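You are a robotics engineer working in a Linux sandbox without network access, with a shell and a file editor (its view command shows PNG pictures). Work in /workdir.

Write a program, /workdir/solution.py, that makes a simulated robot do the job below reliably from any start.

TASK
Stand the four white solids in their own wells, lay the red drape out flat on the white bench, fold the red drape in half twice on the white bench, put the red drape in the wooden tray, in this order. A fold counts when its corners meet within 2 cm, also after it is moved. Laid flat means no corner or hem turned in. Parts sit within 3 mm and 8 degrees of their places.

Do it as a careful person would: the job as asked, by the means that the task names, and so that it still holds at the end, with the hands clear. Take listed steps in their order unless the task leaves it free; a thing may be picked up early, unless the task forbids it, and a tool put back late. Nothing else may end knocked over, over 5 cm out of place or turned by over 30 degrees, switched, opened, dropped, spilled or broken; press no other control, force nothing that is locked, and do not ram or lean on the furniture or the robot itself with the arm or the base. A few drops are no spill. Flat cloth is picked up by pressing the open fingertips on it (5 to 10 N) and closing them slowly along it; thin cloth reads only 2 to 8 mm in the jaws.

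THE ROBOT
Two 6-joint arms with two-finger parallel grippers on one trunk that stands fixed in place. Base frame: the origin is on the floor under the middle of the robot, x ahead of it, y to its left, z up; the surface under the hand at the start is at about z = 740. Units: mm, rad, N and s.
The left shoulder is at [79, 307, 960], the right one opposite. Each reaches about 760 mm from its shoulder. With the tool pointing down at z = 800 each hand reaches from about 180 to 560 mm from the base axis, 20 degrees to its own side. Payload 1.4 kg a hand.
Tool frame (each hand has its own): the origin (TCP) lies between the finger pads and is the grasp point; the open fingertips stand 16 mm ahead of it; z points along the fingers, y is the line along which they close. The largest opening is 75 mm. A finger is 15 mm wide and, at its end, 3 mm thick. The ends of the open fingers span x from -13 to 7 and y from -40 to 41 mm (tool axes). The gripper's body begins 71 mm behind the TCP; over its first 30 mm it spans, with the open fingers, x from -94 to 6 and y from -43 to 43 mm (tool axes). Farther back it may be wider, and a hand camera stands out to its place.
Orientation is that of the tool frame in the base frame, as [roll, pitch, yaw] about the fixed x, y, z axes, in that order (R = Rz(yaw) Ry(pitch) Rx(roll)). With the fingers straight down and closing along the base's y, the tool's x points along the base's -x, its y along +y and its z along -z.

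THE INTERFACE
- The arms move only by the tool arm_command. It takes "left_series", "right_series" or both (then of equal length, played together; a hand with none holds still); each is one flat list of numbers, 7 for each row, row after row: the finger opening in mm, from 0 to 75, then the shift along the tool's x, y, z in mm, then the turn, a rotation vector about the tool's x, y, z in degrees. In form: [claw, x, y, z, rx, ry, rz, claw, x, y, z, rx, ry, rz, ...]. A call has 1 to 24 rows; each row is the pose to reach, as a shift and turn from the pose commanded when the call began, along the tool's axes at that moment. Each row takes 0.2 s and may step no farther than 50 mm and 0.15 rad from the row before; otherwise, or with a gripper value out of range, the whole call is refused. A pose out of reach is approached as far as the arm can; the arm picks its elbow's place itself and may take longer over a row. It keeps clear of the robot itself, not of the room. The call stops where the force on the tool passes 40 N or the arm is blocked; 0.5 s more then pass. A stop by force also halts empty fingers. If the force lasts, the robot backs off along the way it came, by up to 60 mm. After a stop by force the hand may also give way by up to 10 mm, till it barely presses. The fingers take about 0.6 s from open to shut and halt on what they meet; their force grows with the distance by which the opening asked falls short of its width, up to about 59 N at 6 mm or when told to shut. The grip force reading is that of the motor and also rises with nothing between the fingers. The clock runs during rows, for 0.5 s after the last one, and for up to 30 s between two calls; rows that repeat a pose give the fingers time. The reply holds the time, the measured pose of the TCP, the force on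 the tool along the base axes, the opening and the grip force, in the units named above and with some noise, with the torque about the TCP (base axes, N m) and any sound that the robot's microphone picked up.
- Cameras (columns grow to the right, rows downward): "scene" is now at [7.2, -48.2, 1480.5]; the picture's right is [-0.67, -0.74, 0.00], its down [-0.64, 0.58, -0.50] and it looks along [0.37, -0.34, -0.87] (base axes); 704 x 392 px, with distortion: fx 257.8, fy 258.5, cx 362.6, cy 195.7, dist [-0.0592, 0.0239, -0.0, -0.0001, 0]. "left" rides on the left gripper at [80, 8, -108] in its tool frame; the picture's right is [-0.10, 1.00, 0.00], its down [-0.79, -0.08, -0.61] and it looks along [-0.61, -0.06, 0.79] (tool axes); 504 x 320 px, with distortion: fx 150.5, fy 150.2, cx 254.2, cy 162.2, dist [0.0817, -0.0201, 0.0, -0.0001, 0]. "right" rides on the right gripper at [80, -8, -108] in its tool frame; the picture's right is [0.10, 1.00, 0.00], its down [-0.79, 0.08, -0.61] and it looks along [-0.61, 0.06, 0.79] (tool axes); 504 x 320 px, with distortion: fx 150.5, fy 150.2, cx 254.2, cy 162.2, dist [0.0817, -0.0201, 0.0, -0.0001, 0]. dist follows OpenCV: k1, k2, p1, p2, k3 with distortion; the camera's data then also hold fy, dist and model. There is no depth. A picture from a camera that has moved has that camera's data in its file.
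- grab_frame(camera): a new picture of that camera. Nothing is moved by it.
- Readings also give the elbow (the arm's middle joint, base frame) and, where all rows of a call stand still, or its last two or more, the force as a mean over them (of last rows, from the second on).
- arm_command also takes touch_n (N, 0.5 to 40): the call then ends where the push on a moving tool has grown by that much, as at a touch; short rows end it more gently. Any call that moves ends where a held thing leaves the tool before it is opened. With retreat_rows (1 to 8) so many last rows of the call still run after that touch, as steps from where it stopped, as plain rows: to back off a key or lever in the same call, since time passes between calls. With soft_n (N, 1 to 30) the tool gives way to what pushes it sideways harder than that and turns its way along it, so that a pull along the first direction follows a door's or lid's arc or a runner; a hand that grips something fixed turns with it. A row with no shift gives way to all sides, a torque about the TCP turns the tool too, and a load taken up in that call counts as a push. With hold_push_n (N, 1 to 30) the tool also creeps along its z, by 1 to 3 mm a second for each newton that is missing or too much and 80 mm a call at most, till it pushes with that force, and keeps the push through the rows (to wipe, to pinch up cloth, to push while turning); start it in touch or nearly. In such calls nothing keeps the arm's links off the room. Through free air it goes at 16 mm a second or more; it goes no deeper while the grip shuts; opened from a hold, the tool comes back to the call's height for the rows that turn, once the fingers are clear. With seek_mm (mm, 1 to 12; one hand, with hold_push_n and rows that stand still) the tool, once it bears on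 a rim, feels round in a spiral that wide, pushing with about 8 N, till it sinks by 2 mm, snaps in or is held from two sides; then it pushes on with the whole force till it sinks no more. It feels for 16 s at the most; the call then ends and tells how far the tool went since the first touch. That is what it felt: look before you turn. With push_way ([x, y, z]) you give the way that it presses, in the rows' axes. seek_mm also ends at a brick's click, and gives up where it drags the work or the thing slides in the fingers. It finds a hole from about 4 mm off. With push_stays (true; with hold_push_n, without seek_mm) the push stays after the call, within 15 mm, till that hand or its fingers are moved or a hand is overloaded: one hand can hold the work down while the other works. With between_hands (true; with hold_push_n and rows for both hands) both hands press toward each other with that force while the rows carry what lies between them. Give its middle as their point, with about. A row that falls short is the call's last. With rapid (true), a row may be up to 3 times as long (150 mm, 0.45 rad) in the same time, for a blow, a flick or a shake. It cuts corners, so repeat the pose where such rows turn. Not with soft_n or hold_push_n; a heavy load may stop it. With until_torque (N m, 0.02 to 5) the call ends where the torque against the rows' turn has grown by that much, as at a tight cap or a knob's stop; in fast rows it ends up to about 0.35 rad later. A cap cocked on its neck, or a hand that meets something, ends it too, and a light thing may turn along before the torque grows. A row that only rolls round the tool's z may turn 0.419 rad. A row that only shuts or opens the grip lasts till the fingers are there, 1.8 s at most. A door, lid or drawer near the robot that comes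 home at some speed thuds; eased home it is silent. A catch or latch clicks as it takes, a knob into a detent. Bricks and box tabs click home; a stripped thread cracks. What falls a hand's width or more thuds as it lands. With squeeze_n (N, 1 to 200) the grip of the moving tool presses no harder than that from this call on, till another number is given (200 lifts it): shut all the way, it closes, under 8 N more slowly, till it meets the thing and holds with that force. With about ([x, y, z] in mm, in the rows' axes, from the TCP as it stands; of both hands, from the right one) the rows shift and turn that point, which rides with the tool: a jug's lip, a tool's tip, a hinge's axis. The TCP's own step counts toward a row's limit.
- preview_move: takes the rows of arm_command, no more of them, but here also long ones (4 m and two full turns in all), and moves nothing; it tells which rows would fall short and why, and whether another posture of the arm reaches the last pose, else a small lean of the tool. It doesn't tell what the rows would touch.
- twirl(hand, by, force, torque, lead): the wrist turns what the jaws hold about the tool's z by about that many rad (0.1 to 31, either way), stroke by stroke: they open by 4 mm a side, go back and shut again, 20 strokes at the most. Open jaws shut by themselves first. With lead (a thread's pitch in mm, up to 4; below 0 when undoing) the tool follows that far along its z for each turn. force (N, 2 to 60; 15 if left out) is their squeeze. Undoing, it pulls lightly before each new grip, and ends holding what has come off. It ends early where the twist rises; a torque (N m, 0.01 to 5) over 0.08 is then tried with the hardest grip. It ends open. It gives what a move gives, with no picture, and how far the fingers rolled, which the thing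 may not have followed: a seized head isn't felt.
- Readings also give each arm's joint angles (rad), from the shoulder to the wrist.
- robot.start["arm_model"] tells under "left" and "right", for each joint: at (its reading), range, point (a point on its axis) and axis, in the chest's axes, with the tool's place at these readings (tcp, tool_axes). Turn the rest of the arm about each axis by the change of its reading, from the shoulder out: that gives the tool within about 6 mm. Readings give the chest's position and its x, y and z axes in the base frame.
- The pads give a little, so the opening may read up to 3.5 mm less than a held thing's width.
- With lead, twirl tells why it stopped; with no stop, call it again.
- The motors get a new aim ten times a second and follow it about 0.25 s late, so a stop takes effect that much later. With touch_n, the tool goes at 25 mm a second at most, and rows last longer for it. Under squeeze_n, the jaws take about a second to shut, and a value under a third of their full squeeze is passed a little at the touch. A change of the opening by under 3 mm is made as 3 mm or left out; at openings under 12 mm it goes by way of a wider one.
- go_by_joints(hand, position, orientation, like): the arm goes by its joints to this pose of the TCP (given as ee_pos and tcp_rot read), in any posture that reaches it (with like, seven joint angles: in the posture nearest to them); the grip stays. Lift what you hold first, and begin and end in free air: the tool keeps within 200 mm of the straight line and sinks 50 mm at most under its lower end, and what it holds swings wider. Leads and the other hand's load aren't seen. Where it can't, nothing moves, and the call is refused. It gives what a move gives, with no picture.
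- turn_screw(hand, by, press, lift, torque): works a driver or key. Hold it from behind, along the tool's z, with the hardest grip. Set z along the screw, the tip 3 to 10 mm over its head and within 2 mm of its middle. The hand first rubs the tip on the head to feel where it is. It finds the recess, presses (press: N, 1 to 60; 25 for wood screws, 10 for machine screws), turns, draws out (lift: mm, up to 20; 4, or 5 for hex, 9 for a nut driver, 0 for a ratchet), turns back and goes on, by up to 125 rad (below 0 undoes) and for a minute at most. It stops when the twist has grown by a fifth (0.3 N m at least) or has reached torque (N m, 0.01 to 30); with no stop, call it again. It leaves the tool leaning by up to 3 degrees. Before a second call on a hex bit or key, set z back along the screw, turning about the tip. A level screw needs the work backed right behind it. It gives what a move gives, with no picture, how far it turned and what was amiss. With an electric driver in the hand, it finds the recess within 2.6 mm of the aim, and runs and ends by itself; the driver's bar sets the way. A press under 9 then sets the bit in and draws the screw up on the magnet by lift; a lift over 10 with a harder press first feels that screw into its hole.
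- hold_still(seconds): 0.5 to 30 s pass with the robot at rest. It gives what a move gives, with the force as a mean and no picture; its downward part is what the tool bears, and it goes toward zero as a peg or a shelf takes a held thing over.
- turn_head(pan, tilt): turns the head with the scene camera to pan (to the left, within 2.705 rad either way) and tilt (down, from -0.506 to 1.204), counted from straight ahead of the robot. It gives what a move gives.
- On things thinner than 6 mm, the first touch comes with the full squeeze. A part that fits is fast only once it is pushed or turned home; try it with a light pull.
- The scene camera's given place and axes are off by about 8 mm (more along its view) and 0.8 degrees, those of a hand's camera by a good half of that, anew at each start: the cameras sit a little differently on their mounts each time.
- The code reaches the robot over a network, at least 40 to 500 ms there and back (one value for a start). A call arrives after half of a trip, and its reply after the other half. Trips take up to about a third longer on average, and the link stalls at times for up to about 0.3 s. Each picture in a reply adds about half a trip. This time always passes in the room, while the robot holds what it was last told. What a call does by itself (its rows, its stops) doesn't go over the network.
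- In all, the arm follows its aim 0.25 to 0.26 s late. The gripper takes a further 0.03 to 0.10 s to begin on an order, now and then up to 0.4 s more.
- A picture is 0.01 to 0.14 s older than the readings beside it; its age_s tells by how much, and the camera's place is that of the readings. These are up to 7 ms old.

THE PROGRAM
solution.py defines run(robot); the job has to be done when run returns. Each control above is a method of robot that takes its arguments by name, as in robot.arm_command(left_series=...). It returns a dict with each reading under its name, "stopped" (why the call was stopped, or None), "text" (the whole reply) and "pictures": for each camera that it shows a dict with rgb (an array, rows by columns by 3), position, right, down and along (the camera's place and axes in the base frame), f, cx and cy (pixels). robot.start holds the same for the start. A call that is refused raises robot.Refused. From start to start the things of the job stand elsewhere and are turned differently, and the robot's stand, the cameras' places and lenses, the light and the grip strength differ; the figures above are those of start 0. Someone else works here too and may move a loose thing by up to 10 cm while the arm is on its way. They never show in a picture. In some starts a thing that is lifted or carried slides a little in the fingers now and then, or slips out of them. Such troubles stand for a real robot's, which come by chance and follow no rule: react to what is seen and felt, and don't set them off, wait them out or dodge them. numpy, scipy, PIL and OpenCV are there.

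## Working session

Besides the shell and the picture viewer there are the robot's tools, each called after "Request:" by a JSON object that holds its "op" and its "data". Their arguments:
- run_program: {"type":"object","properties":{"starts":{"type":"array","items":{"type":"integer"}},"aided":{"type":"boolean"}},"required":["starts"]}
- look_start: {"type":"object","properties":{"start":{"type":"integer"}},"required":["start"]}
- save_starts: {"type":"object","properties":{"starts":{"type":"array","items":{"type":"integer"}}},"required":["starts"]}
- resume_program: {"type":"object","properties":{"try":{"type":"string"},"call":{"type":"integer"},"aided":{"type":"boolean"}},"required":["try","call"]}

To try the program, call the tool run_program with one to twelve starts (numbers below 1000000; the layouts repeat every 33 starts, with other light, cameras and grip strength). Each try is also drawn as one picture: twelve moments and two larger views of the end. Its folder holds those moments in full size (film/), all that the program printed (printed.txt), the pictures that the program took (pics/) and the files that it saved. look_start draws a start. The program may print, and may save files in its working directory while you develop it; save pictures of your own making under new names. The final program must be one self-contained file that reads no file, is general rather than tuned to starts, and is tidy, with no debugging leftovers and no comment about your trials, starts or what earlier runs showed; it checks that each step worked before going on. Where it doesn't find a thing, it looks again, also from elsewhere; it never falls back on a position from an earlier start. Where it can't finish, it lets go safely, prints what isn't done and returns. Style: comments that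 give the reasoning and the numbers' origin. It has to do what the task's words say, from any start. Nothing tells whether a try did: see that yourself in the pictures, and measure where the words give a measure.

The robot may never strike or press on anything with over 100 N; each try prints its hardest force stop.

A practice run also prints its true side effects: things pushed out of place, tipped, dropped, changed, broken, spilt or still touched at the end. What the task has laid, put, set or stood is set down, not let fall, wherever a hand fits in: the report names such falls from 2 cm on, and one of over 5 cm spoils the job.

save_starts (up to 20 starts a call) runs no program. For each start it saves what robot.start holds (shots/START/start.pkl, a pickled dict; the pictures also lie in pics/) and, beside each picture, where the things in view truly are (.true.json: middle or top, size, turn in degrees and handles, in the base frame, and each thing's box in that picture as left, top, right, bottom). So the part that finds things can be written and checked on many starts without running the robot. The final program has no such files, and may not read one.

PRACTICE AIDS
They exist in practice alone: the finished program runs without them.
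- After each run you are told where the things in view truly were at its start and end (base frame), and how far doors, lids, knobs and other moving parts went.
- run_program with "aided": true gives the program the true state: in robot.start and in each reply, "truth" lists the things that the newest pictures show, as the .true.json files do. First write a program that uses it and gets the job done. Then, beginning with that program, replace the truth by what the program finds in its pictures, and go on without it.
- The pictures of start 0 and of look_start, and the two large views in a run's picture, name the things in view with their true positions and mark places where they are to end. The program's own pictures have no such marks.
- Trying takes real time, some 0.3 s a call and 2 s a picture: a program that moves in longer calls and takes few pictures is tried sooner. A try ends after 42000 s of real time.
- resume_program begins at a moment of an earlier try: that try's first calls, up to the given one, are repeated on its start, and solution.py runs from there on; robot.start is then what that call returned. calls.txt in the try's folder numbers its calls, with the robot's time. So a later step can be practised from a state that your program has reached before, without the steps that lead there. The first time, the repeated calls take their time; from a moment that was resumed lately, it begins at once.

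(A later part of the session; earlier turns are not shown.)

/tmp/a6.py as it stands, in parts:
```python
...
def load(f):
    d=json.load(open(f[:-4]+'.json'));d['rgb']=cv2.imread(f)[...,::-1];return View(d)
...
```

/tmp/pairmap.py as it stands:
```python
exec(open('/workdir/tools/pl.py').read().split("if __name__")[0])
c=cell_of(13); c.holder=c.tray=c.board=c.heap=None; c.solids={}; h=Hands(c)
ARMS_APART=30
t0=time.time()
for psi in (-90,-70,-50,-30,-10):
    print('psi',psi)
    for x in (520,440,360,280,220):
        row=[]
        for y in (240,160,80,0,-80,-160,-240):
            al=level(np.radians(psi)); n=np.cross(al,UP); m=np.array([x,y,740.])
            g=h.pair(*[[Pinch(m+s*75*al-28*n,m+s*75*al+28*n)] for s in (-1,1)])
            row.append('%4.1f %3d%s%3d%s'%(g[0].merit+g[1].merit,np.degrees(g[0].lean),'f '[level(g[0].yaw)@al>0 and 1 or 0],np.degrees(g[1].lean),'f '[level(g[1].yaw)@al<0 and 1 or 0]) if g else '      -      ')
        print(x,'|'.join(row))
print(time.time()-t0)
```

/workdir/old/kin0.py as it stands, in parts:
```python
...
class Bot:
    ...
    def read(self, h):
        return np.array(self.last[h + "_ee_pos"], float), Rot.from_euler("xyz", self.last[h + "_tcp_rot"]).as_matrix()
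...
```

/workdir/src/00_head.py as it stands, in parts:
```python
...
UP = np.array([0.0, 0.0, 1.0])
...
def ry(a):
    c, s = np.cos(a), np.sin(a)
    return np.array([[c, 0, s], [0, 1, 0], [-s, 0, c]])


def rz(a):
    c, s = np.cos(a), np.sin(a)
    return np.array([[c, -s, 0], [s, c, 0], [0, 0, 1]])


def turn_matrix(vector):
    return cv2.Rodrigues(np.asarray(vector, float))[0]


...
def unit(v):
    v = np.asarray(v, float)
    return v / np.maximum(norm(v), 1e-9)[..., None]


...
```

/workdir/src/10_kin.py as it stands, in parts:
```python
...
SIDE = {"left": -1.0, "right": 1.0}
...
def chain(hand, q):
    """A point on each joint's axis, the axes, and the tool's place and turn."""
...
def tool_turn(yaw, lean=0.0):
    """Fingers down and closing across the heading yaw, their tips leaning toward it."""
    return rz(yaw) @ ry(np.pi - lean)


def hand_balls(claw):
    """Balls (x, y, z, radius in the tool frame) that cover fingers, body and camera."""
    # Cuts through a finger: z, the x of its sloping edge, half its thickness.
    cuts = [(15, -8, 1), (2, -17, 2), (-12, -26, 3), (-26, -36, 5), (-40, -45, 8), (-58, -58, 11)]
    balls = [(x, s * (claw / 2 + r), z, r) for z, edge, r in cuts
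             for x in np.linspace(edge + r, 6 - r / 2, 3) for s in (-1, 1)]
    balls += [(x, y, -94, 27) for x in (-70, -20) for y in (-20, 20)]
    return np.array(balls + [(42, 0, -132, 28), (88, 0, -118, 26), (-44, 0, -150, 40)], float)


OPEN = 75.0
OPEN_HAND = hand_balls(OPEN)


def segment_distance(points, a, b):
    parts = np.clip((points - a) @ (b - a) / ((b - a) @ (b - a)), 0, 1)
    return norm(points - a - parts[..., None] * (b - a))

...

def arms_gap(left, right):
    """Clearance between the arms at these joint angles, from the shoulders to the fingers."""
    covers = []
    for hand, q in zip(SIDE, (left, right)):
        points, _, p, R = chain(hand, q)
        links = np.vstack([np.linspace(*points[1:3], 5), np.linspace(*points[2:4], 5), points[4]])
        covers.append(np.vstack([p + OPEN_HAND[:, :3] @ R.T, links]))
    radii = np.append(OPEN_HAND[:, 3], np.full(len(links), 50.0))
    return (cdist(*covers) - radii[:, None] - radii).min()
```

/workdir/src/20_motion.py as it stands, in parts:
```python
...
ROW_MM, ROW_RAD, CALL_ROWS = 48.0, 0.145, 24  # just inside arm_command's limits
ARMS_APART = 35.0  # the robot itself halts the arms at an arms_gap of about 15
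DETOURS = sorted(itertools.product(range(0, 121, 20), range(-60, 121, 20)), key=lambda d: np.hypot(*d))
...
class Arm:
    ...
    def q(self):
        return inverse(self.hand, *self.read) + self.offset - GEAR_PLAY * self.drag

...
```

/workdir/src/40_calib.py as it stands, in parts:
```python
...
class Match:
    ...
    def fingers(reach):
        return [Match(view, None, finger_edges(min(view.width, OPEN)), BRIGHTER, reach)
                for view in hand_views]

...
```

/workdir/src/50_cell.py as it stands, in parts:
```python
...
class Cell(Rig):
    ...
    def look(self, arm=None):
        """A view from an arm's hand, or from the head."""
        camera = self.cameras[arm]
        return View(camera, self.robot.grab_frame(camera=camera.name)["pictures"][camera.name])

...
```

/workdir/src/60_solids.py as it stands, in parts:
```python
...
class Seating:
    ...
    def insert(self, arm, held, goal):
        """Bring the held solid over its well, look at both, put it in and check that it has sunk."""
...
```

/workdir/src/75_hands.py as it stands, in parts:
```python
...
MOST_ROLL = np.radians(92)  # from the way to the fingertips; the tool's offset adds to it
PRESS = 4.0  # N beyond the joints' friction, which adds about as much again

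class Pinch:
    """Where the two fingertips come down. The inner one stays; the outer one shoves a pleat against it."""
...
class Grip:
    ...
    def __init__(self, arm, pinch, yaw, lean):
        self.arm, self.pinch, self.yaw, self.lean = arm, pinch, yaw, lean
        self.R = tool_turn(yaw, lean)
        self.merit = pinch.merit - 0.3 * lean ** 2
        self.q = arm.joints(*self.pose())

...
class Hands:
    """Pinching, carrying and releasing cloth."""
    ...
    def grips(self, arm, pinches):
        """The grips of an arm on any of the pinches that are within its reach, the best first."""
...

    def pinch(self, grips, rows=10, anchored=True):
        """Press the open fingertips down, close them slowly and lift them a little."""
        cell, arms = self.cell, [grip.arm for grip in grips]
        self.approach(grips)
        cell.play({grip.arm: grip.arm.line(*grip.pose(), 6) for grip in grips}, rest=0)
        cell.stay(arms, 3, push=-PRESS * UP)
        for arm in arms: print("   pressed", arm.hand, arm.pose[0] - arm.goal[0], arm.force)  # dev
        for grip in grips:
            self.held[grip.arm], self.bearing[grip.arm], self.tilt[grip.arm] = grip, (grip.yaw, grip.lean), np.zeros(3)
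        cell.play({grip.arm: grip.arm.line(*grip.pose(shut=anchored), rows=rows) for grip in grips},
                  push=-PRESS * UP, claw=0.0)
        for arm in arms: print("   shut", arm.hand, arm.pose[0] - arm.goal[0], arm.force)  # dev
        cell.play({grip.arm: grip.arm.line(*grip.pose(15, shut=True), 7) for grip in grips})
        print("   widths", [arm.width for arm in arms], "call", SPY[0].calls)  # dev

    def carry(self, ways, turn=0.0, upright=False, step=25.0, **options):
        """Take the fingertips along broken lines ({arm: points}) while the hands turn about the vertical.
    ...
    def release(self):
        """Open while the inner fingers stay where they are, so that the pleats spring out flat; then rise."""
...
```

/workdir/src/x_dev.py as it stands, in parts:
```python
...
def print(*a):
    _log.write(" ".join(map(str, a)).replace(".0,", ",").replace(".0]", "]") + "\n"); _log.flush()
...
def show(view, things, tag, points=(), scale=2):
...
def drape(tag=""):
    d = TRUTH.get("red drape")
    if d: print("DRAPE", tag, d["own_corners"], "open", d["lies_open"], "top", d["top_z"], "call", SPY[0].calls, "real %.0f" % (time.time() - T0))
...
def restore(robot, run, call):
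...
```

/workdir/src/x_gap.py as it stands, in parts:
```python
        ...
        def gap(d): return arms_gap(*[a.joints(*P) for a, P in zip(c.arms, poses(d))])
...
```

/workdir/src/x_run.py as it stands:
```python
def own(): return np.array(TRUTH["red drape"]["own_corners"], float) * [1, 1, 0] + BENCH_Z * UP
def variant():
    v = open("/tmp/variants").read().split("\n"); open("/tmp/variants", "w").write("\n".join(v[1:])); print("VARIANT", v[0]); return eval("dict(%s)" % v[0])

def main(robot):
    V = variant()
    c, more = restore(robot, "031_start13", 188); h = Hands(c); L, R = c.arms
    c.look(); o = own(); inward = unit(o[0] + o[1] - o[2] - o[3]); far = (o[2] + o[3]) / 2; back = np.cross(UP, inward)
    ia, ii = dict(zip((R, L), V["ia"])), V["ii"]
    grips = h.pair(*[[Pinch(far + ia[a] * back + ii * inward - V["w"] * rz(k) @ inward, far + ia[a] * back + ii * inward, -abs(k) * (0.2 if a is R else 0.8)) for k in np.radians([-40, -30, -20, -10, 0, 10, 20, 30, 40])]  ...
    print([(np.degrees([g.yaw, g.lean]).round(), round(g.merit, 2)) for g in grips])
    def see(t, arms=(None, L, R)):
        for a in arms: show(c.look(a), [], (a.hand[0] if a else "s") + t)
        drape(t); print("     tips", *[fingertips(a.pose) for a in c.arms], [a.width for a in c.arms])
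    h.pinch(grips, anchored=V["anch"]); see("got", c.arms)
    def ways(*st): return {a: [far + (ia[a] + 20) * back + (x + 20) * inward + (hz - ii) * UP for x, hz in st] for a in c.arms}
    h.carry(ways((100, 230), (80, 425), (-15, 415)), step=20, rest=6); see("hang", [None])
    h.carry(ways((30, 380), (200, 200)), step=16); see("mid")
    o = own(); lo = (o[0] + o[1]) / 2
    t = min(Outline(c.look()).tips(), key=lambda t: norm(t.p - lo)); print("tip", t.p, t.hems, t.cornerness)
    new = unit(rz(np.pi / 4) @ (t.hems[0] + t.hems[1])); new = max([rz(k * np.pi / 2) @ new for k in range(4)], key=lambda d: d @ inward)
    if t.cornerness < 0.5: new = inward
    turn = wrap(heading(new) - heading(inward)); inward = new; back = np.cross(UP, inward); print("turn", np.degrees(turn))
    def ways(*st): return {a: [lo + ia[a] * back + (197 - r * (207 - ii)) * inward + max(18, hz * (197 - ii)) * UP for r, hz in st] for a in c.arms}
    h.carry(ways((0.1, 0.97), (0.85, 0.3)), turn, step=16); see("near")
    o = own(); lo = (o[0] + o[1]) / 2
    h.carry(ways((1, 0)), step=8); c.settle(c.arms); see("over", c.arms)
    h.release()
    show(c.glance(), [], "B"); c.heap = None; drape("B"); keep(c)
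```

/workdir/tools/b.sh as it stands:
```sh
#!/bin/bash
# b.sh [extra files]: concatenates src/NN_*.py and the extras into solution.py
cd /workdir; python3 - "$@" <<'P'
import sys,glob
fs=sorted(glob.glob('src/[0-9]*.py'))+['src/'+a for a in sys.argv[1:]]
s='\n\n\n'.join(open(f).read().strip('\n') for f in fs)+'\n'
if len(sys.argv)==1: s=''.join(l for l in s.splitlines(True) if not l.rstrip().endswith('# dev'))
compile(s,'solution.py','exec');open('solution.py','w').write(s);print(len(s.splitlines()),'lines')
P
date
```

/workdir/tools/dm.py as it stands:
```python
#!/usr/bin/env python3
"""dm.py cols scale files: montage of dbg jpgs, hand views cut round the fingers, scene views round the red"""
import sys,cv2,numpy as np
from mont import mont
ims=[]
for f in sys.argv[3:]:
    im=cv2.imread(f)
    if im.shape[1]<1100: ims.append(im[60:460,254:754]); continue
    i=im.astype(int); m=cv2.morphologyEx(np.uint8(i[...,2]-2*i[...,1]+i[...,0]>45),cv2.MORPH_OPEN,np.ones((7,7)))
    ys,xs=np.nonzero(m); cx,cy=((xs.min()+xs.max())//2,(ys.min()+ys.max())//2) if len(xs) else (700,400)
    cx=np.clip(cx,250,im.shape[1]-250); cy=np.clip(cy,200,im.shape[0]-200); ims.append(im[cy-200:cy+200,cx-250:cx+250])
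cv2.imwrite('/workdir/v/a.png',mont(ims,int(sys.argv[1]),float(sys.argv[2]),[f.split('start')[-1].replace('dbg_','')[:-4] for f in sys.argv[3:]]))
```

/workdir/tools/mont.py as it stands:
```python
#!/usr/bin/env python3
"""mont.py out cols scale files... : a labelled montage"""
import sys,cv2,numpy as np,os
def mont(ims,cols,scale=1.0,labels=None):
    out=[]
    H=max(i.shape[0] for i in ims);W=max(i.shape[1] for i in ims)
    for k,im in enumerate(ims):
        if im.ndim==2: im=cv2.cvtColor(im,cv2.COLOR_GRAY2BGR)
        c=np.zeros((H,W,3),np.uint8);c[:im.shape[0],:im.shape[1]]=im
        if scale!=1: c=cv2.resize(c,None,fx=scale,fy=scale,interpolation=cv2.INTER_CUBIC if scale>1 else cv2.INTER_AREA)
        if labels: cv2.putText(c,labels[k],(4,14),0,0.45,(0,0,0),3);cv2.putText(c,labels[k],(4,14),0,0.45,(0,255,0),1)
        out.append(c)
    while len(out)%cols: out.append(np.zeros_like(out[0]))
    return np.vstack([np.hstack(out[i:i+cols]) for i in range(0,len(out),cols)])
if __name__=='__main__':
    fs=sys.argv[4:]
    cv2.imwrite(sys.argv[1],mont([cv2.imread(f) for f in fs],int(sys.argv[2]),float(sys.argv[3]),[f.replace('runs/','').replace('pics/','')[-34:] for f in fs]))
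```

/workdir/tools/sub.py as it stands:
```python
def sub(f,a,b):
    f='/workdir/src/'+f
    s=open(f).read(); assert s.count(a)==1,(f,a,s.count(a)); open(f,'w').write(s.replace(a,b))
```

```bash
cd /workdir && cat > /tmp/gap.py <<'E'
exec(open('/workdir/tools/lib.py').read())
D=pickle.load(open(sorted(glob.glob('runs/*/gap.pkl'))[-1],'rb'))
hit,free=[],[]
for qs,t in D:
    m=[int(x) for x in re.findall(r'row (\d+): the arm would meet the other',t)]
    if m and min(m)>4: hit.append((np.array(qs[min(m)-3])+qs[min(m)-4])/2)
    elif 'every' in t: free.append(qs[-1]); free.append(qs[-5])
print(len(hit),len(free)); print(np.percentile([arms_gap(*q) for q in hit],[0,5,25,50,75,90,95,99,100]))
def frames(h,q):
    P,ax,p,R=chain(h,q); s=SIDE[h]; A=rz(s*q[0])
    return [(P[1],A@ry(q[1])),(P[2],A@ry(q[1]+q[2])),(P[3],A@ry(q[1]+q[2]+q[3])),(p,R)]
# link, x, y(sym), z, r
B=np.array([(0,0,0,60,45),(0,0,0,130,40),(0,0,10,200,40),(0,0,15,264,45),(1,-55,0,50,40),(1,-60,0,115,35),(1,-60,0,180,35),(1,-60,10,245,35),(2,-50,0,70,35),(2,0,0,70,35),
 (3,-44,0,-140,35),(3,-70,22,-88,22),(3,-20,22,-88,22),(3,35,0,-125,15),(3,85,0,-115,22),(3,-25,45,-50,15),(3,-10,42,-20,10),(3,0,40,8,8)],float)
F=lambda Q:[(np.array([[f[0] for f in frames(h,q[i])] for q in Q]),np.array([[f[1] for f in frames(h,q[i])] for q in Q])) for i,h in enumerate(SIDE)]
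FH,FF=F(hit),F(free); link=np.tile(B[:,0].astype(int),2)
def gaps(x,Fr):
    b=x.reshape(-1,4); c=np.vstack([b[:,:3],b[:,:3]*[1,-1,1]]); r=np.tile(b[:,3],2)
    C=[np.float32(P[:,link]+np.einsum('nkij,kj->nki',R[:,link],c)-[400,0,1000]) for P,R in Fr]
    d=np.sqrt(np.maximum((C[0]**2).sum(2)[:,:,None]+(C[1]**2).sum(2)[:,None]-2*C[0]@C[1].transpose(0,2,1),0))
    return (d-np.float32(r[:,None]+r)).min((1,2))
x0=B[:,1:].ravel()
print(np.percentile(gaps(x0,FH),[0,5,25,50,75,90,95,99,100]))
f=lambda x:np.concatenate([gaps(x-500,FH),np.minimum(gaps(x-500,FF),0),0.4*(x-500-x0)])
x=least_squares(f,x0+500,diff_step=1e-3,max_nfev=25).x-500
print(np.c_[B[:,0],x.reshape(-1,4)].round()); print(np.percentile(gaps(x,FH),[0,5,25,50,75,90,95,99,100]),np.percentile(gaps(x,FF),[0,2,5]))
print(gaps(x,F([np.array([[1.129,0.611,1.604,0.792,1.96,-1.756],[0.469,1.009,0.803,1.208,1.562,-0.152]])])))
E
OMP_NUM_THREADS=1 python3 /tmp/gap.py
```

```text
220 1358
[-47.73 -34.87 -20.75 -10.41  12.2   29.73  33.73  44.58  49.29]
[-38.25 -23.59 -13.56  -2.31  14.24  23.08  25.15  29.54  36.45]
[[   0.    0.    0.   60.   45.]
 [   0.    0.    0.  130.   40.]
 [   0.    0.   10.  200.   40.]
 [   0.    0.   15.  264.   45.]
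 [   1.  -55.    0.   50.   40.]
 [   1.  -60.    0.  115.   35.]
 [   1.  -43.   16.  178.   28.]
 [   1.  -17.   45.  266.    7.]
 [   2.  -84.   30.  101.    9.]
 [   2.    2.   39.   84.    6.]
 [   3.  -59.   10. -130.    2.]
 [   3.  -89.   34. -100.    6.]
 [   3.   -9.   43. -113.    5.]
 [   3.   45.    3. -128.    4.]
 [   3.  103.   13. -113.    5.]
 [   3.  -24.   61.  -74.    6.]
 [   3.   -8.   43.  -29.    4.]
 [   3.    4.   41.    5.    4.]]
[-12.83  -6.59  -0.94   3.64   7.66  13.37  16.12  21.88  29.41] [-15.72  -6.67  -5.  ]
[41.7]
```

```bash
cd /workdir && python3 - <<'E'
s=open('/tmp/gap.py').read()
a=s.index('B=np.array'); b=s.index('F=lambda')
s=s[:a]+'''B=np.array([(0,0,0,60,50),(0,0,0,130,45),(0,0,0,200,55),(0,0,0,264,65),(1,-55,0,60,50),(1,-60,0,120,40),(1,-60,0,180,40),(1,-60,0,245,50),(2,-60,0,30,40),(2,-60,0,80,40),(2,0,0,75,42),
 (3,-44,0,-140,35),(3,-75,22,-90,20),(3,-15,28,-100,20),(3,35,0,-125,12),(3,65,0,-122,12),(3,90,0,-115,22),(3,-25,52,-70,15),(3,-10,42,-25,8),(3,0,40,8,5)],float)
'''+s[b:]
s=s.replace("gaps(x-500,FH),np.minimum(gaps(x-500,FF),0),0.4*","(lambda g:np.where(g>0,3*g,0.5*g))(gaps(x-500,FH)),0.3*np.minimum(gaps(x-500,FF),0),1.0*")
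open('/tmp/gap.py','w').write(s)
E
OMP_NUM_THREADS=1 python3 /tmp/gap.py
```

```text
220 1358
[-47.73 -34.87 -20.75 -10.41  12.2   29.73  33.73  44.58  49.29]
[-30.81 -25.3  -16.56  -9.07  -4.11  -0.2    2.15   6.14  20.9 ]
[[   0.    0.    0.   60.   50.]
 [   0.    0.    0.  130.   45.]
 [   0.    0.    0.  200.   55.]
 [   0.    0.    0.  264.   65.]
 [   1.  -55.    0.   60.   50.]
 [   1.  -62.    0.  117.   36.]
 [   1.  -56.   36.  197.   18.]
 [   1.  -54.   39.  246.   12.]
 [   2.  -85.   26.   34.   13.]
 [   2.  -98.   -9.   79.   18.]
 [   2.   -8.   19.   72.    8.]
 [   3.  -52.   17. -129.    9.]
 [   3.  -82.   35.  -88.   14.]
 [   3.  -15.   35.  -99.    6.]
 [   3.   35.  -19. -131.    9.]
 [   3.   63.   -1. -131.    7.]
 [   3.   98.  -12. -130.   14.]
 [   3.  -30.   61.  -67.   12.]
 [   3.  -10.   41.  -25.    5.]
 [   3.   -0.   39.    8.    4.]]
[-22.26 -14.58  -7.41  -3.78   0.13   2.14   2.89   4.14   5.88] [-32.44 -21.93 -19.13]
[-13.62]
```

```bash
cd /workdir && python3 - <<'E'
import sys; sys.path.insert(0,'tools')
from sub import sub
s=open('src/10_kin.py').read()
s=s[:s.index('def arms_gap')]+'''def arms_gap(left, right):
    """Clearance between the arms at these joint angles, from the shoulders to the fingers."""
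    covers = []
    for hand, q in zip(SIDE, (left, right)):
        points, _, p, R = chain(hand, q)
        frames = [(point, rz(SIDE[hand] * q[0]) @ ry(pitch)) for point, pitch in zip(points[1:4], np.cumsum(q[1:4]))]
        covers.append(np.vstack([p + balls[:, :3] @ R.T for (p, R), balls in zip(frames + [(p, R)], LINK_BALLS)]))
    radii = np.vstack(LINK_BALLS)[:, 3]
    return (cdist(*covers) - radii[:, None] - radii).min()
'''
s=s.replace('''OPEN_HAND = hand_balls(OPEN)
''','''OPEN_HAND = hand_balls(OPEN)
# The same for upper arm, forearm, wrist and hand, sized by where preview_move lets the arms meet.
LINK_BALLS = [np.array([(0, 0, 60, 50), (0, 0, 130, 45), (0, 0, 200, 55), (0, 0, 264, 65)]),
              np.array([(-55, 0, 60, 50), (-60, 0, 120, 40), (-60, 0, 180, 42), (-60, 0, 245, 50)]),
              np.array([(-60, 0, 30, 40), (-70, 0, 80, 40), (0, 0, 75, 42)]), OPEN_HAND]
''')
s=s.replace('''balls += [(x, y, -94, 27) for x in (-70, -20) for y in (-20, 20)]
    return np.array(balls + [(42, 0, -132, 28), (88, 0, -118, 26), (-44, 0, -150, 40)], float)''','''balls += [(x, y, -94, 26) for x in (-74, -20) for y in (-22, 22)]
    return np.array(balls + [(42, 0, -130, 22), (88, 0, -118, 26), (-44, 0, -150, 38)], float)''')
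open('src/10_kin.py','w').write(s)
sub('20_motion.py','ARMS_APART = 35.0  # the robot itself halts the arms at an arms_gap of about 15','ARMS_APART = 25.0  # each arm may trail its command by some 10 mm')
E
head -8 /tmp/gap.py > /tmp/gap2.py; python3 /tmp/gap2.py; sed -i '/^ARMS_APART/d; s/for psi in (-90,-70,-50,-30,-10)/for psi in (-60,-40,-20)/' /tmp/pairmap.py; python3 /tmp/pairmap.py
cat > /tmp/variants <<'E'
ia=(22, 162), ii=32, w=60, anch=True
E
tools/b.sh x_dev.py x_run.py
```

```text
220 1358
[-44.25 -29.86 -21.7  -16.62 -11.92  -7.17  -5.41  -2.63   5.57]
psi -60
520       -      |      -      |      -      |      -      | 0.7  40  -5 | 0.7  29   5 | 0.7  45   5f
440       -      |      -      | 0.4  25 -14f| 0.8  20 -20f| 0.8  25 -14f| 0.8  25 -14f| 0.8  29 -10f
360  0.4   0 -40f| 0.8  20  20 | 0.8  20  20 | 0.8  20  20 | 0.8  25 -14f| 0.8  25 -14f| 0.8  29 -10f
280  0.7   0  40 | 0.6  20  20 | 0.6  20  20 | 0.5   5  45 |      -      |      -      |      -      
220       -      |      -      |      -      |      -      |      -      |      -      |      -      
psi -40
520       -      |      -      |      -      |      -      | 0.4  45 -10 |      -      |      -      
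440       -      |      -      |      -      | 0.8  29   5 | 0.8  35  -5f| 0.8  35  -5f| 0.8  35  -5f
360       -      |      -      | 0.8  25 -14f| 0.8  25 -14f|      -      | 0.2  14 -29f| 0.3  20 -25f
280       -      |      -      |      -      |      -      |      -      |      -      |      -      
220       -      |      -      |      -      |      -      |      -      |      -      |      -      
psi -20
520       -      |      -      |      -      |      -      |      -      |      -      |      -      
440       -      |      -      |      -      |      -      | 0.7  45   5f| 0.7  40   0f| 0.7  45   0f
360       -      |      -      |      -      |      -      |      -      |      -      |      -      
280       -      |      -      |      -      |      -      |      -      |      -      |      -      
220       -      |      -      |      -      |      -      |      -      |      -      |      -      
2.9678566455841064
2088 lines
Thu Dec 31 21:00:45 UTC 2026
```

Request:
{"op": "resume_program", "data": {"try": "031_start13", "call": 188, "aided": true}}

```text
start 13: the program ran to its end; ended at 483 s after 34 calls; force stops 0; side effects: drape tray was pushed out of place; picture: runs/038_start13/film.png
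truly, at the start (base frame, mm): wooden holder middle [520.0, 469.0, 752.0], turned -16.0 degrees; white cube middle [220.0, 420.0, 770.0], turned -90.0 degrees; white cylinder middle [300.0, 421.0, 783.0], turned -90.0 degrees; white six-sided prism middle [321.0, 556.0, 776.0], turned -94.0 degrees; white ball middle [219.0, 504.0, 774.0], turned -90.0 degrees; red drape middle [450.0, 168.0, 758.0], its own corners [[489.0, 214.0, 741.0], [359.0, 281.0, 741.0], [456.0, 122.0, 743.0], [552.0, 99.0, 741.0]], 24% lying open; drape tray top [337.0, -213.0, 745.0], turned -81.0 degrees; parts board middle [259.0, 462.0, 747.0], turned -90.0 degrees; wooden tray middle [337.0, -213.0, 754.0], turned -81.0 degrees
truly, at the end (base frame, mm): wooden holder middle [520.0, 469.0, 752.0], turned -16.0 degrees; white cube middle [220.0, 420.0, 770.0], turned -90.0 degrees; white cylinder middle [300.0, 421.0, 783.0], turned -90.0 degrees; white six-sided prism middle [321.0, 556.0, 776.0], turned -94.0 degrees; white ball middle [219.0, 504.0, 774.0], turned -90.0 degrees; red drape middle [310.0, 68.0, 748.0], its own corners [[535.0, 56.0, 741.0], [263.0, -18.0, 741.0], [294.0, 90.0, 744.0], [385.0, -9.0, 748.0]], 38% lying open; white bench top [496.0, 140.0, 740.0], turned 90.0 degrees; drape tray top [339.0, -268.0, 745.0], turned -81.0 degrees; parts board middle [259.0, 462.0, 747.0], turned -90.0 degrees
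```

```bash
cd /workdir && d=$(ls -d runs/* | tail -1); echo $d; cat $d/log.txt; python3 tools/dm.py 5 0.75 $d/dbg*.jpg
```

```text
runs/038_start13
VARIANT ia=(22, 162), ii=32, w=60, anch=True
[(array([-178.,  -20.]), np.float64(0.21)), (array([42., 10.]), np.float64(0.3))]
   pressed left [-0.9  0.8 -2.1] [-0.9  0.   6.9]
   pressed right [-2.  -1.7 -3.6] [-4.4 -1.7  6.2]
   shut left [ 0.6 -1.6 -1.2] [ 2.4 -5.6 -0.4]
   shut right [ 2.3 -8.1 -1.9] [7.8 3.6 2.5]
   widths [1.7, 2] call 198
DRAPE got [[477, 310, 747], [489, 317, 741], [489, -71, 741], [470, -37, 774]] open 0.47 top 788.0 call 200 real 44
     tips [333.7 -31.9 759.3] [474.1 -31.9 758.9] [1.7, 2]
   lack 0.03 [-23. -15.  -6.  21. -17.  -1.] 0.6 s
DRAPE hang [[549, -84, 822], [262, -19, 741], [298, -129, 944], [437, -68, 1139]] open 0.15 top 1151.0 call 203 real 79
     tips [ 313.8  -55.4 1119.8] [ 447.6  -58.5 1127.9] [1.7, 2]
   lack 0.00 [ -6. -11.  -4.  21.  -9.   1.] 0.4 s
DRAPE mid [[541, 34, 741], [264, -15, 741], [323, 79, 755], [436, 147, 915]] open 0.37 top 934.0 call 207 real 98
     tips [306.1 155.8 908.4] [443.1 157.6 903.8] [1.7, 2]
tip [364.  -47.8 741.5] (array([0.9, 0.4, 0. ]), array([-0.9,  0.3, -0. ])) 0.002256179523769378
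turn 0.0
   lack 0.02 [-15.  35.   4.  24.  19.   2.] 0.5 s
DRAPE near [[535, 55, 741], [263, -16, 741], [296, 92, 744], [382, 47, 808]] open 0.38 top 821.0 call 212 real 117
     tips [246.3  49.2 788.8] [383.1  57.  794.7] [1.7, 2]
   lack 0.02 [-19.  44.   5.  26.  23.   0.] 0.1 s
DRAPE over [[535, 56, 741], [263, -18, 741], [293, 89, 744], [375, 31, 771]] open 0.37 top 786.0 call 217 real 133
     tips [238.3  37.4 757.8] [375.8  40.6 759. ] [1.7, 2]
   lack 0.01 [-4.  6.  0.  6. -1. -0.] 0.2 s
   refind holder 0.88 vs truth [-2.3  5.   2.5] tilt 0/0
   refind tray 0.90 vs truth [ 0.1 -0.1  2.4] tilt 0/0
DRAPE B [[535, 56, 741], [263, -18, 741], [294, 90, 744], [385, -9, 748]] open 0.38 top 781.0 call 222 real 149
real 149
```

```bash
cd /workdir && python3 - <<'E'
s=open('src/x_run.py').read()
open('old/x_fold2.py','w').write(s)
s=s[:s.index('def main')]+'''
def main(robot):
    global PRESS
    V = variant(); PRESS = V["P"]
    c, more = restore(robot, "031_start13", 188); h = Hands(c); L, R = c.arms
    for ia in (22, 162):
        c.look(R); o = own(); grips = []
        for a, i, j in ((L, 1, 2), (R, 2, 1)):
            inward = unit(o[j] - o[i]); back = np.cross(UP, inward) * SIDE[a.hand]; inner = o[i] + (ia + 6) * back + (V["ii"] + 4) * inward
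            g = h.grips(a, [Pinch(inner - V["w"] * inward, inner)])[0]; g.R = turn_matrix(V["d"] / V["w"] * np.cross(inward, UP)) @ g.R; grips.append(g)
        h.pinch(grips, anchored=V["anch"])
        h.carry({g.arm: [g.pinch.inner + 45 * UP] for g in grips}, step=10); c.look(R); drape("up"); print([a.width for a in c.arms])
        for a in c.arms: show(c.look(a), [], a.hand[0] + str(ia))
        if ia < 100: h.carry({g.arm: [g.pinch.p + 15 * UP] for g in grips}, step=10); h.release(); c.look(R); drape("down")
'''
open('src/x_run.py','w').write(s)
E
cat > /tmp/variants <<'E'
ii=36, w=60, P=7, d=2, anch=False
ii=36, w=60, P=7, d=2, anch=True
ii=75, w=60, P=7, d=0, anch=False
E
tools/b.sh x_dev.py x_run.py
```

```text
2077 lines
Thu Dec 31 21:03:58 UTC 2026
```

Request:
{"op": "resume_program", "data": {"try": "031_start13", "call": 188, "aided": true}}

```text
start 13: the program ran to its end; ended at 478 s after 34 calls; force stops 0; side effects: drape tray was pushed out of place; drape is still touched; picture: runs/039_start13/film.png
truly, at the start (base frame, mm): wooden holder middle [520.0, 469.0, 752.0], turned -16.0 degrees; white cube middle [220.0, 420.0, 770.0], turned -90.0 degrees; white cylinder middle [300.0, 421.0, 783.0], turned -90.0 degrees; white six-sided prism middle [321.0, 556.0, 776.0], turned -94.0 degrees; white ball middle [219.0, 504.0, 774.0], turned -90.0 degrees; red drape middle [450.0, 168.0, 758.0], its own corners [[489.0, 214.0, 741.0], [359.0, 281.0, 741.0], [456.0, 122.0, 743.0], [552.0, 99.0, 741.0]], 24% lying open; drape tray top [337.0, -213.0, 745.0], turned -81.0 degrees; parts board middle [259.0, 462.0, 747.0], turned -90.0 degrees; wooden tray middle [337.0, -213.0, 754.0], turned -81.0 degrees
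truly, at the end (base frame, mm): wooden holder middle [520.0, 469.0, 752.0], turned -16.0 degrees; white cube middle [220.0, 420.0, 770.0], turned -90.0 degrees; white cylinder middle [300.0, 421.0, 783.0], turned -90.0 degrees; white six-sided prism middle [321.0, 556.0, 776.0], turned -94.0 degrees; red drape middle [409.0, 130.0, 755.0], its own corners [[444.0, 322.0, 751.0], [453.0, 332.0, 741.0], [513.0, -54.0, 743.0], [502.0, -48.0, 754.0]], 42% lying open; white bench top [496.0, 140.0, 740.0], turned 90.0 degrees; drape tray top [339.0, -268.0, 745.0], turned -81.0 degrees; parts board middle [259.0, 462.0, 747.0], turned -90.0 degrees; wooden tray middle [339.0, -268.0, 754.0], turned -81.0 degrees
```

Request:
{"op": "resume_program", "data": {"try": "031_start13", "call": 188, "aided": true}}

```text
start 13: the program ran to its end; ended at 463 s after 31 calls; force stops 0; side effects: drape tray was pushed out of place; drape is still touched; picture: runs/040_start13/film.png
truly, at the start (base frame, mm): wooden holder middle [520.0, 469.0, 752.0], turned -16.0 degrees; white cube middle [220.0, 420.0, 770.0], turned -90.0 degrees; white cylinder middle [300.0, 421.0, 783.0], turned -90.0 degrees; white six-sided prism middle [321.0, 556.0, 776.0], turned -94.0 degrees; white ball middle [219.0, 504.0, 774.0], turned -90.0 degrees; red drape middle [450.0, 168.0, 758.0], its own corners [[489.0, 214.0, 741.0], [359.0, 281.0, 741.0], [456.0, 122.0, 743.0], [552.0, 99.0, 741.0]], 24% lying open; drape tray top [337.0, -213.0, 745.0], turned -81.0 degrees; parts board middle [259.0, 462.0, 747.0], turned -90.0 degrees; wooden tray middle [337.0, -213.0, 754.0], turned -81.0 degrees
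truly, at the end (base frame, mm): wooden holder middle [520.0, 469.0, 752.0], turned -16.0 degrees; white cube middle [220.0, 420.0, 770.0], turned -90.0 degrees; white cylinder middle [300.0, 421.0, 783.0], turned -90.0 degrees; white six-sided prism middle [321.0, 556.0, 776.0], turned -94.0 degrees; red drape middle [410.0, 124.0, 754.0], its own corners [[475.0, 320.0, 751.0], [477.0, 326.0, 741.0], [500.0, -62.0, 741.0], [478.0, -59.0, 751.0]], 43% lying open; white bench top [496.0, 140.0, 740.0], turned 90.0 degrees; drape tray top [339.0, -268.0, 745.0], turned -81.0 degrees; parts board middle [259.0, 462.0, 747.0], turned -90.0 degrees; wooden tray middle [339.0, -268.0, 754.0], turned -81.0 degrees
```

Request:
{"op": "resume_program", "data": {"try": "031_start13", "call": 188, "aided": true}}

```text
start 13: the program ran to its end; ended at 480 s after 33 calls; force stops 0; side effects: drape tray was pushed out of place; drape is still touched; picture: runs/041_start13/film.png
truly, at the start (base frame, mm): wooden holder middle [520.0, 469.0, 752.0], turned -16.0 degrees; white cube middle [220.0, 420.0, 770.0], turned -90.0 degrees; white cylinder middle [300.0, 421.0, 783.0], turned -90.0 degrees; white six-sided prism middle [321.0, 556.0, 776.0], turned -94.0 degrees; white ball middle [219.0, 504.0, 774.0], turned -90.0 degrees; red drape middle [450.0, 168.0, 758.0], its own corners [[489.0, 214.0, 741.0], [359.0, 281.0, 741.0], [456.0, 122.0, 743.0], [552.0, 99.0, 741.0]], 24% lying open; drape tray top [337.0, -213.0, 745.0], turned -81.0 degrees; parts board middle [259.0, 462.0, 747.0], turned -90.0 degrees; wooden tray middle [337.0, -213.0, 754.0], turned -81.0 degrees
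truly, at the end (base frame, mm): wooden holder middle [520.0, 469.0, 752.0], turned -16.0 degrees; white cube middle [220.0, 420.0, 770.0], turned -90.0 degrees; white cylinder middle [300.0, 421.0, 783.0], turned -90.0 degrees; red drape middle [411.0, 134.0, 757.0], its own corners [[457.0, 311.0, 751.0], [481.0, 289.0, 741.0], [498.0, -43.0, 741.0], [489.0, -31.0, 747.0]], 37% lying open; white bench top [496.0, 140.0, 740.0], turned 90.0 degrees; parts board middle [259.0, 462.0, 747.0], turned -90.0 degrees; wooden tray middle [339.0, -268.0, 754.0], turned -81.0 degrees
```

```bash
cd /workdir && D=$(ls -d runs/* | tail -3); for d in $D; do cat $d/log.txt; done; python3 tools/dm.py 4 0.8 $(for d in $D; do ls $d/dbg*.jpg; done)
```

```text
VARIANT ii=36, w=60, P=7, d=2, anch=False
   pressed left [-0.3 -1.2 -1.3] [-0.7 -0.2 10.6]
   pressed right [ 2.3 -1.8 -4.1] [-8.4 -4.6  9.3]
   shut left [  0.2 -11.9  -1.3] [-0.5 -0.3 11.5]
   shut right [ 5.4 14.3 -2. ] [ 0.4  1.2 10.3]
   widths [2.4, 2] call 198
DRAPE up [[474, 284, 803], [491, 286, 786], [491, -28, 817], [480, -28, 818]] open 0.45 top 818.0 call 200 real 62
[2.4, 2]
DRAPE down [[486, 326, 754], [494, 326, 741], [519, -56, 741], [505, -51, 752]] open 0.5 top 756.0 call 206 real 78
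   pressed left [-1.9 -1.4 -2. ] [-0.8  0.1 12. ]
   pressed right [-1.1 -1.2 -3.5] [-0.8 -2.2 10.8]
  ! stopped in row 5 (left hand): the held thing left the tool; the commanded pose is now the measured one [30.6, 29.9]
   shut left [-2.4 -8.3 -1.6] [ 2.3  0.5 10.4]
   shut right [ 0.   8.1 -2.7] [-2.9 -2.1  6.4]
   widths [2, 8.8] call 218
DRAPE up [[444, 322, 751], [453, 332, 741], [513, -54, 743], [502, -48, 754]] open 0.42 top 814.0 call 220 real 162
[2, 8.8]
real 163
VARIANT ii=36, w=60, P=7, d=2, anch=True
   pressed left [-0.1 -1.8 -1.2] [-3.7 -0.7 10.6]
   pressed right [ 2.5 -1.8 -4.1] [ 1.5  1.1 10. ]
   shut left [ 0.1  5.7 -0.7] [-3.8  3.3  9.9]
   shut right [ 3.3 -8.9 -3.3] [-9.4 -7.8  7.8]
   widths [2.7, 2.4] call 198
DRAPE up [[480, 283, 819], [491, 286, 790], [492, -30, 808], [482, -30, 810]] open 0.44 top 828.0 call 200 real 40
[2.7, 2.4]
DRAPE down [[492, 316, 761], [498, 320, 741], [514, -59, 741], [498, -61, 750]] open 0.49 top 761.0 call 206 real 61
   pressed left [ 1.9 -0.  -2.2] [-0.5 -0.3  9.2]
   pressed right [-1.9 -0.8 -3.2] [0.7 1.  9.9]
   shut left [ 3.1  3.9 -1.8] [-5.9  1.8  7.5]
   shut right [ 0.7 -8.7 -2.7] [-4.3 -6.3  7.8]
   widths [3.1, 2] call 215
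DRAPE up [[475, 320, 751], [477, 326, 741], [500, -62, 741], [478, -59, 751]] open 0.43 top 812.0 call 217 real 106
[3.1, 2]
real 107
VARIANT ii=75, w=60, P=7, d=0, anch=False
   pressed left [-0.7 -0.3 -1. ] [-1.3  0.1  9.7]
   pressed right [-2.1  0.5 -3.6] [ 2.2  3.1 10.6]
  ! stopped in row 5 (right hand): the held thing left the tool; the commanded pose is now the measured one [29.9, 30.9]
   shut left [ -0.5 -12.6  -1.1] [ 0.6 -2.4 10.5]
   shut right [ 0.7 16.1 -2.5] [-3.3  1.3  5.9]
   widths [3.7, 2] call 201
   lack 0.00 [ 0.  0.  0.  0. -0.  0.] 0.0 s
DRAPE up [[490, 260, 800], [481, 263, 744], [504, -14, 782], [492, -1, 793]] open 0.38 top 817.0 call 203 real 70
[3.7, 2]
DRAPE down [[489, 321, 754], [499, 286, 741], [514, -32, 741], [513, -16, 743]] open 0.47 top 764.0 call 209 real 89
   pressed left [-4.6  0.6 -2.1] [-2.1  2.1 11.2]
   pressed right [-0.4 -0.3 -2.8] [ 0.9 -0.4 10.3]
   shut left [-4.  -5.6 -2.3] [-2.3  0.5 11.1]
   shut right [-1.  9. -3.] [0.7 1.4 9.7]
   widths [2.4, 2.4] call 217
   lack 0.00 [-1.  0.  0.  1. -0. -0.] 0.0 s
DRAPE up [[457, 311, 751], [481, 289, 741], [498, -43, 741], [489, -31, 747]] open 0.37 top 805.0 call 219 real 196
[2.4, 2.4]
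real 199
```

View /workdir/v/a.png

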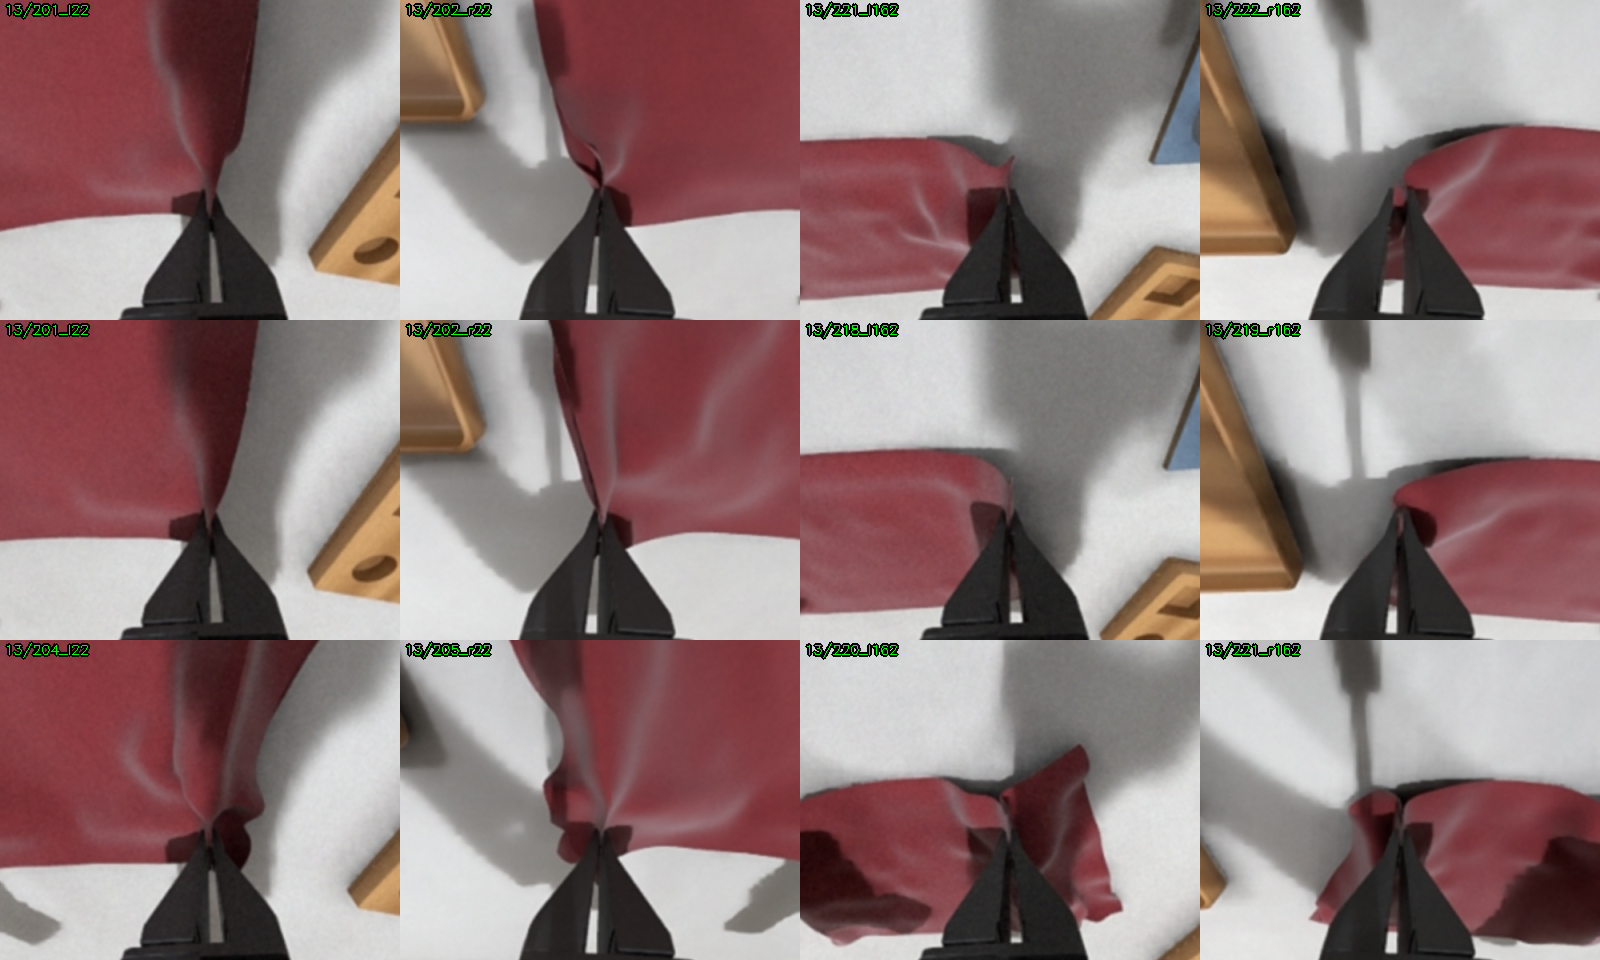

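```bash
cd /workdir
cp src/x_run.py old/x_pinch2.py; cp old/x_fold2.py src/x_run.py; python3 - <<'E'
import sys; sys.path.insert(0,'tools')
from sub import sub
sub('75_hands.py','PRESS = 4.0  # N beyond the joints\' friction, which adds about as much again','PRESS = 7.0  # N\nTIPPED = 0.033  # rad; the outer finger stands 2 mm lower, so that no hem gets under it')
sub('75_hands.py','self.R = tool_turn(yaw, lean)','self.R = turn_matrix(TIPPED * np.cross(unit(pinch.inner - pinch.outer), UP)) @ tool_turn(yaw, lean)')
sub('75_hands.py','def pinch(self, grips, rows=10, anchored=True):','def pinch(self, grips, rows=10):')
sub('75_hands.py','shut=anchored','shut=True')
sub('x_run.py',', anchored=V["anch"]','')
E
cat > /tmp/variants <<'E'
ia=(28, 162), ii=34, w=62
E
tools/b.sh x_dev.py x_run.py
```

```text
2089 lines
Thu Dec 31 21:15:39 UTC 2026
```

Request:
{"op": "resume_program", "data": {"try": "031_start13", "call": 188, "aided": true}}

```text
start 13: the program ran to its end; ended at 483 s after 35 calls; force stops 0; side effects: drape tray was pushed out of place; picture: runs/042_start13/film.png
truly, at the start (base frame, mm): wooden holder middle [520.0, 469.0, 752.0], turned -16.0 degrees; white cube middle [220.0, 420.0, 770.0], turned -90.0 degrees; white cylinder middle [300.0, 421.0, 783.0], turned -90.0 degrees; white six-sided prism middle [321.0, 556.0, 776.0], turned -94.0 degrees; white ball middle [219.0, 504.0, 774.0], turned -90.0 degrees; red drape middle [450.0, 168.0, 758.0], its own corners [[489.0, 214.0, 741.0], [359.0, 281.0, 741.0], [456.0, 122.0, 743.0], [552.0, 99.0, 741.0]], 24% lying open; drape tray top [337.0, -213.0, 745.0], turned -81.0 degrees; parts board middle [259.0, 462.0, 747.0], turned -90.0 degrees; wooden tray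 middle [337.0, -213.0, 754.0], turned -81.0 degrees
truly, at the end (base frame, mm): wooden holder middle [520.0, 469.0, 752.0], turned -16.0 degrees; white cube middle [220.0, 420.0, 770.0], turned -90.0 degrees; white cylinder middle [300.0, 421.0, 783.0], turned -90.0 degrees; white six-sided prism middle [321.0, 556.0, 776.0], turned -94.0 degrees; white ball middle [219.0, 504.0, 774.0], turned -90.0 degrees; red drape middle [434.0, 52.0, 746.0], its own corners [[545.0, -34.0, 741.0], [476.0, -14.0, 740.0], [509.0, -6.0, 750.0], [502.0, -13.0, 771.0]], 27% lying open; white bench top [496.0, 140.0, 740.0], turned 90.0 degrees; drape tray top [339.0, -268.0, 745.0], turned -81.0 degrees; parts board middle [259.0, 462.0, 747.0], turned -90.0 degrees
```

```bash
cd /workdir && d=$(ls -d runs/* | tail -1); echo $d; cat $d/log.txt; python3 tools/dm.py 4 0.85 $d/dbg*.jpg
```

```text
runs/042_start13
VARIANT ia=(28, 162), ii=34, w=62
[(array([-178.,  -20.]), np.float64(0.22)), (array([42., 10.]), np.float64(0.3))]
   pressed left [-4.5  2.9 -2.6] [-1.6  3.4 11.8]
   pressed right [-2.1 -1.5 -4.1] [ 2.6  2.9 11. ]
   shut left [-0.2 -2.2 -2.3] [ 1.7 -5.6  2.4]
   shut right [ 1.  -8.4 -2.8] [3.1 1.3 3.9]
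   widths [1.7, 2.4] call 198
DRAPE got [[478, 312, 747], [491, 319, 741], [472, -28, 766], [464, -34, 784]] open 0.46 top 784.0 call 200 real 40
     tips [332.9 -29.1 757.7] [467.4 -30.6 759.8] [1.7, 2.4]
   lack 0.02 [-21. -15.  -7.  21. -17.  -0.] 0.7 s
DRAPE hang [[534, -79, 811], [524, -59, 783], [440, -57, 1124], [428, -69, 1137]] open 0.08 top 1147.0 call 203 real 77
     tips [ 313.   -56.  1116.8] [ 439.9  -57.7 1116.3] [1.7, 2.4]
   lack 0.01 [-10. -10.  -4.  20.  -9.   3.] 0.4 s
DRAPE mid [[546, -7, 741], [482, 1, 741], [441, 157, 910], [431, 145, 924]] open 0.29 top 932.0 call 207 real 98
     tips [305.4 156.5 907.3] [437.9 158.1 902.9] [1.7, 2.4]
tip [544.9  -9.4 741.5] (array([0., 1., 0.]), array([-1. , -0.1, -0. ])) 0.1489096707436895
turn 0.0
   lack 0.00 [-4. -6. -1. 10. -2.  1.] 0.4 s
DRAPE near [[544, -23, 741], [480, -1, 741], [489, 43, 794], [481, 34, 811]] open 0.27 top 814.0 call 212 real 120
     tips [351.8  41.9 788.5] [485.3  41.1 786.9] [1.7, 2.4]
   lack 0.00 [-3. -4. -1.  6. -0.  1.] 0.1 s
DRAPE over [[542, -32, 741], [477, -13, 740], [486, 12, 765], [480, 4, 782]] open 0.26 top 784.0 call 218 real 139
     tips [351.3   7.5 758.4] [482.8   9.4 757.2] [1.7, 2.4]
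   lack 0.04 [-6. -3. -1. 12. -8.  3.] 0.2 s
   refind holder 0.88 vs truth [-2.3  5.   2.5] tilt 0/0
   refind tray 0.90 vs truth [ 0.1 -0.1  2.4] tilt 0/0
DRAPE B [[545, -34, 741], [476, -14, 740], [509, -6, 750], [502, -13, 771]] open 0.27 top 779.0 call 223 real 154
real 154
```

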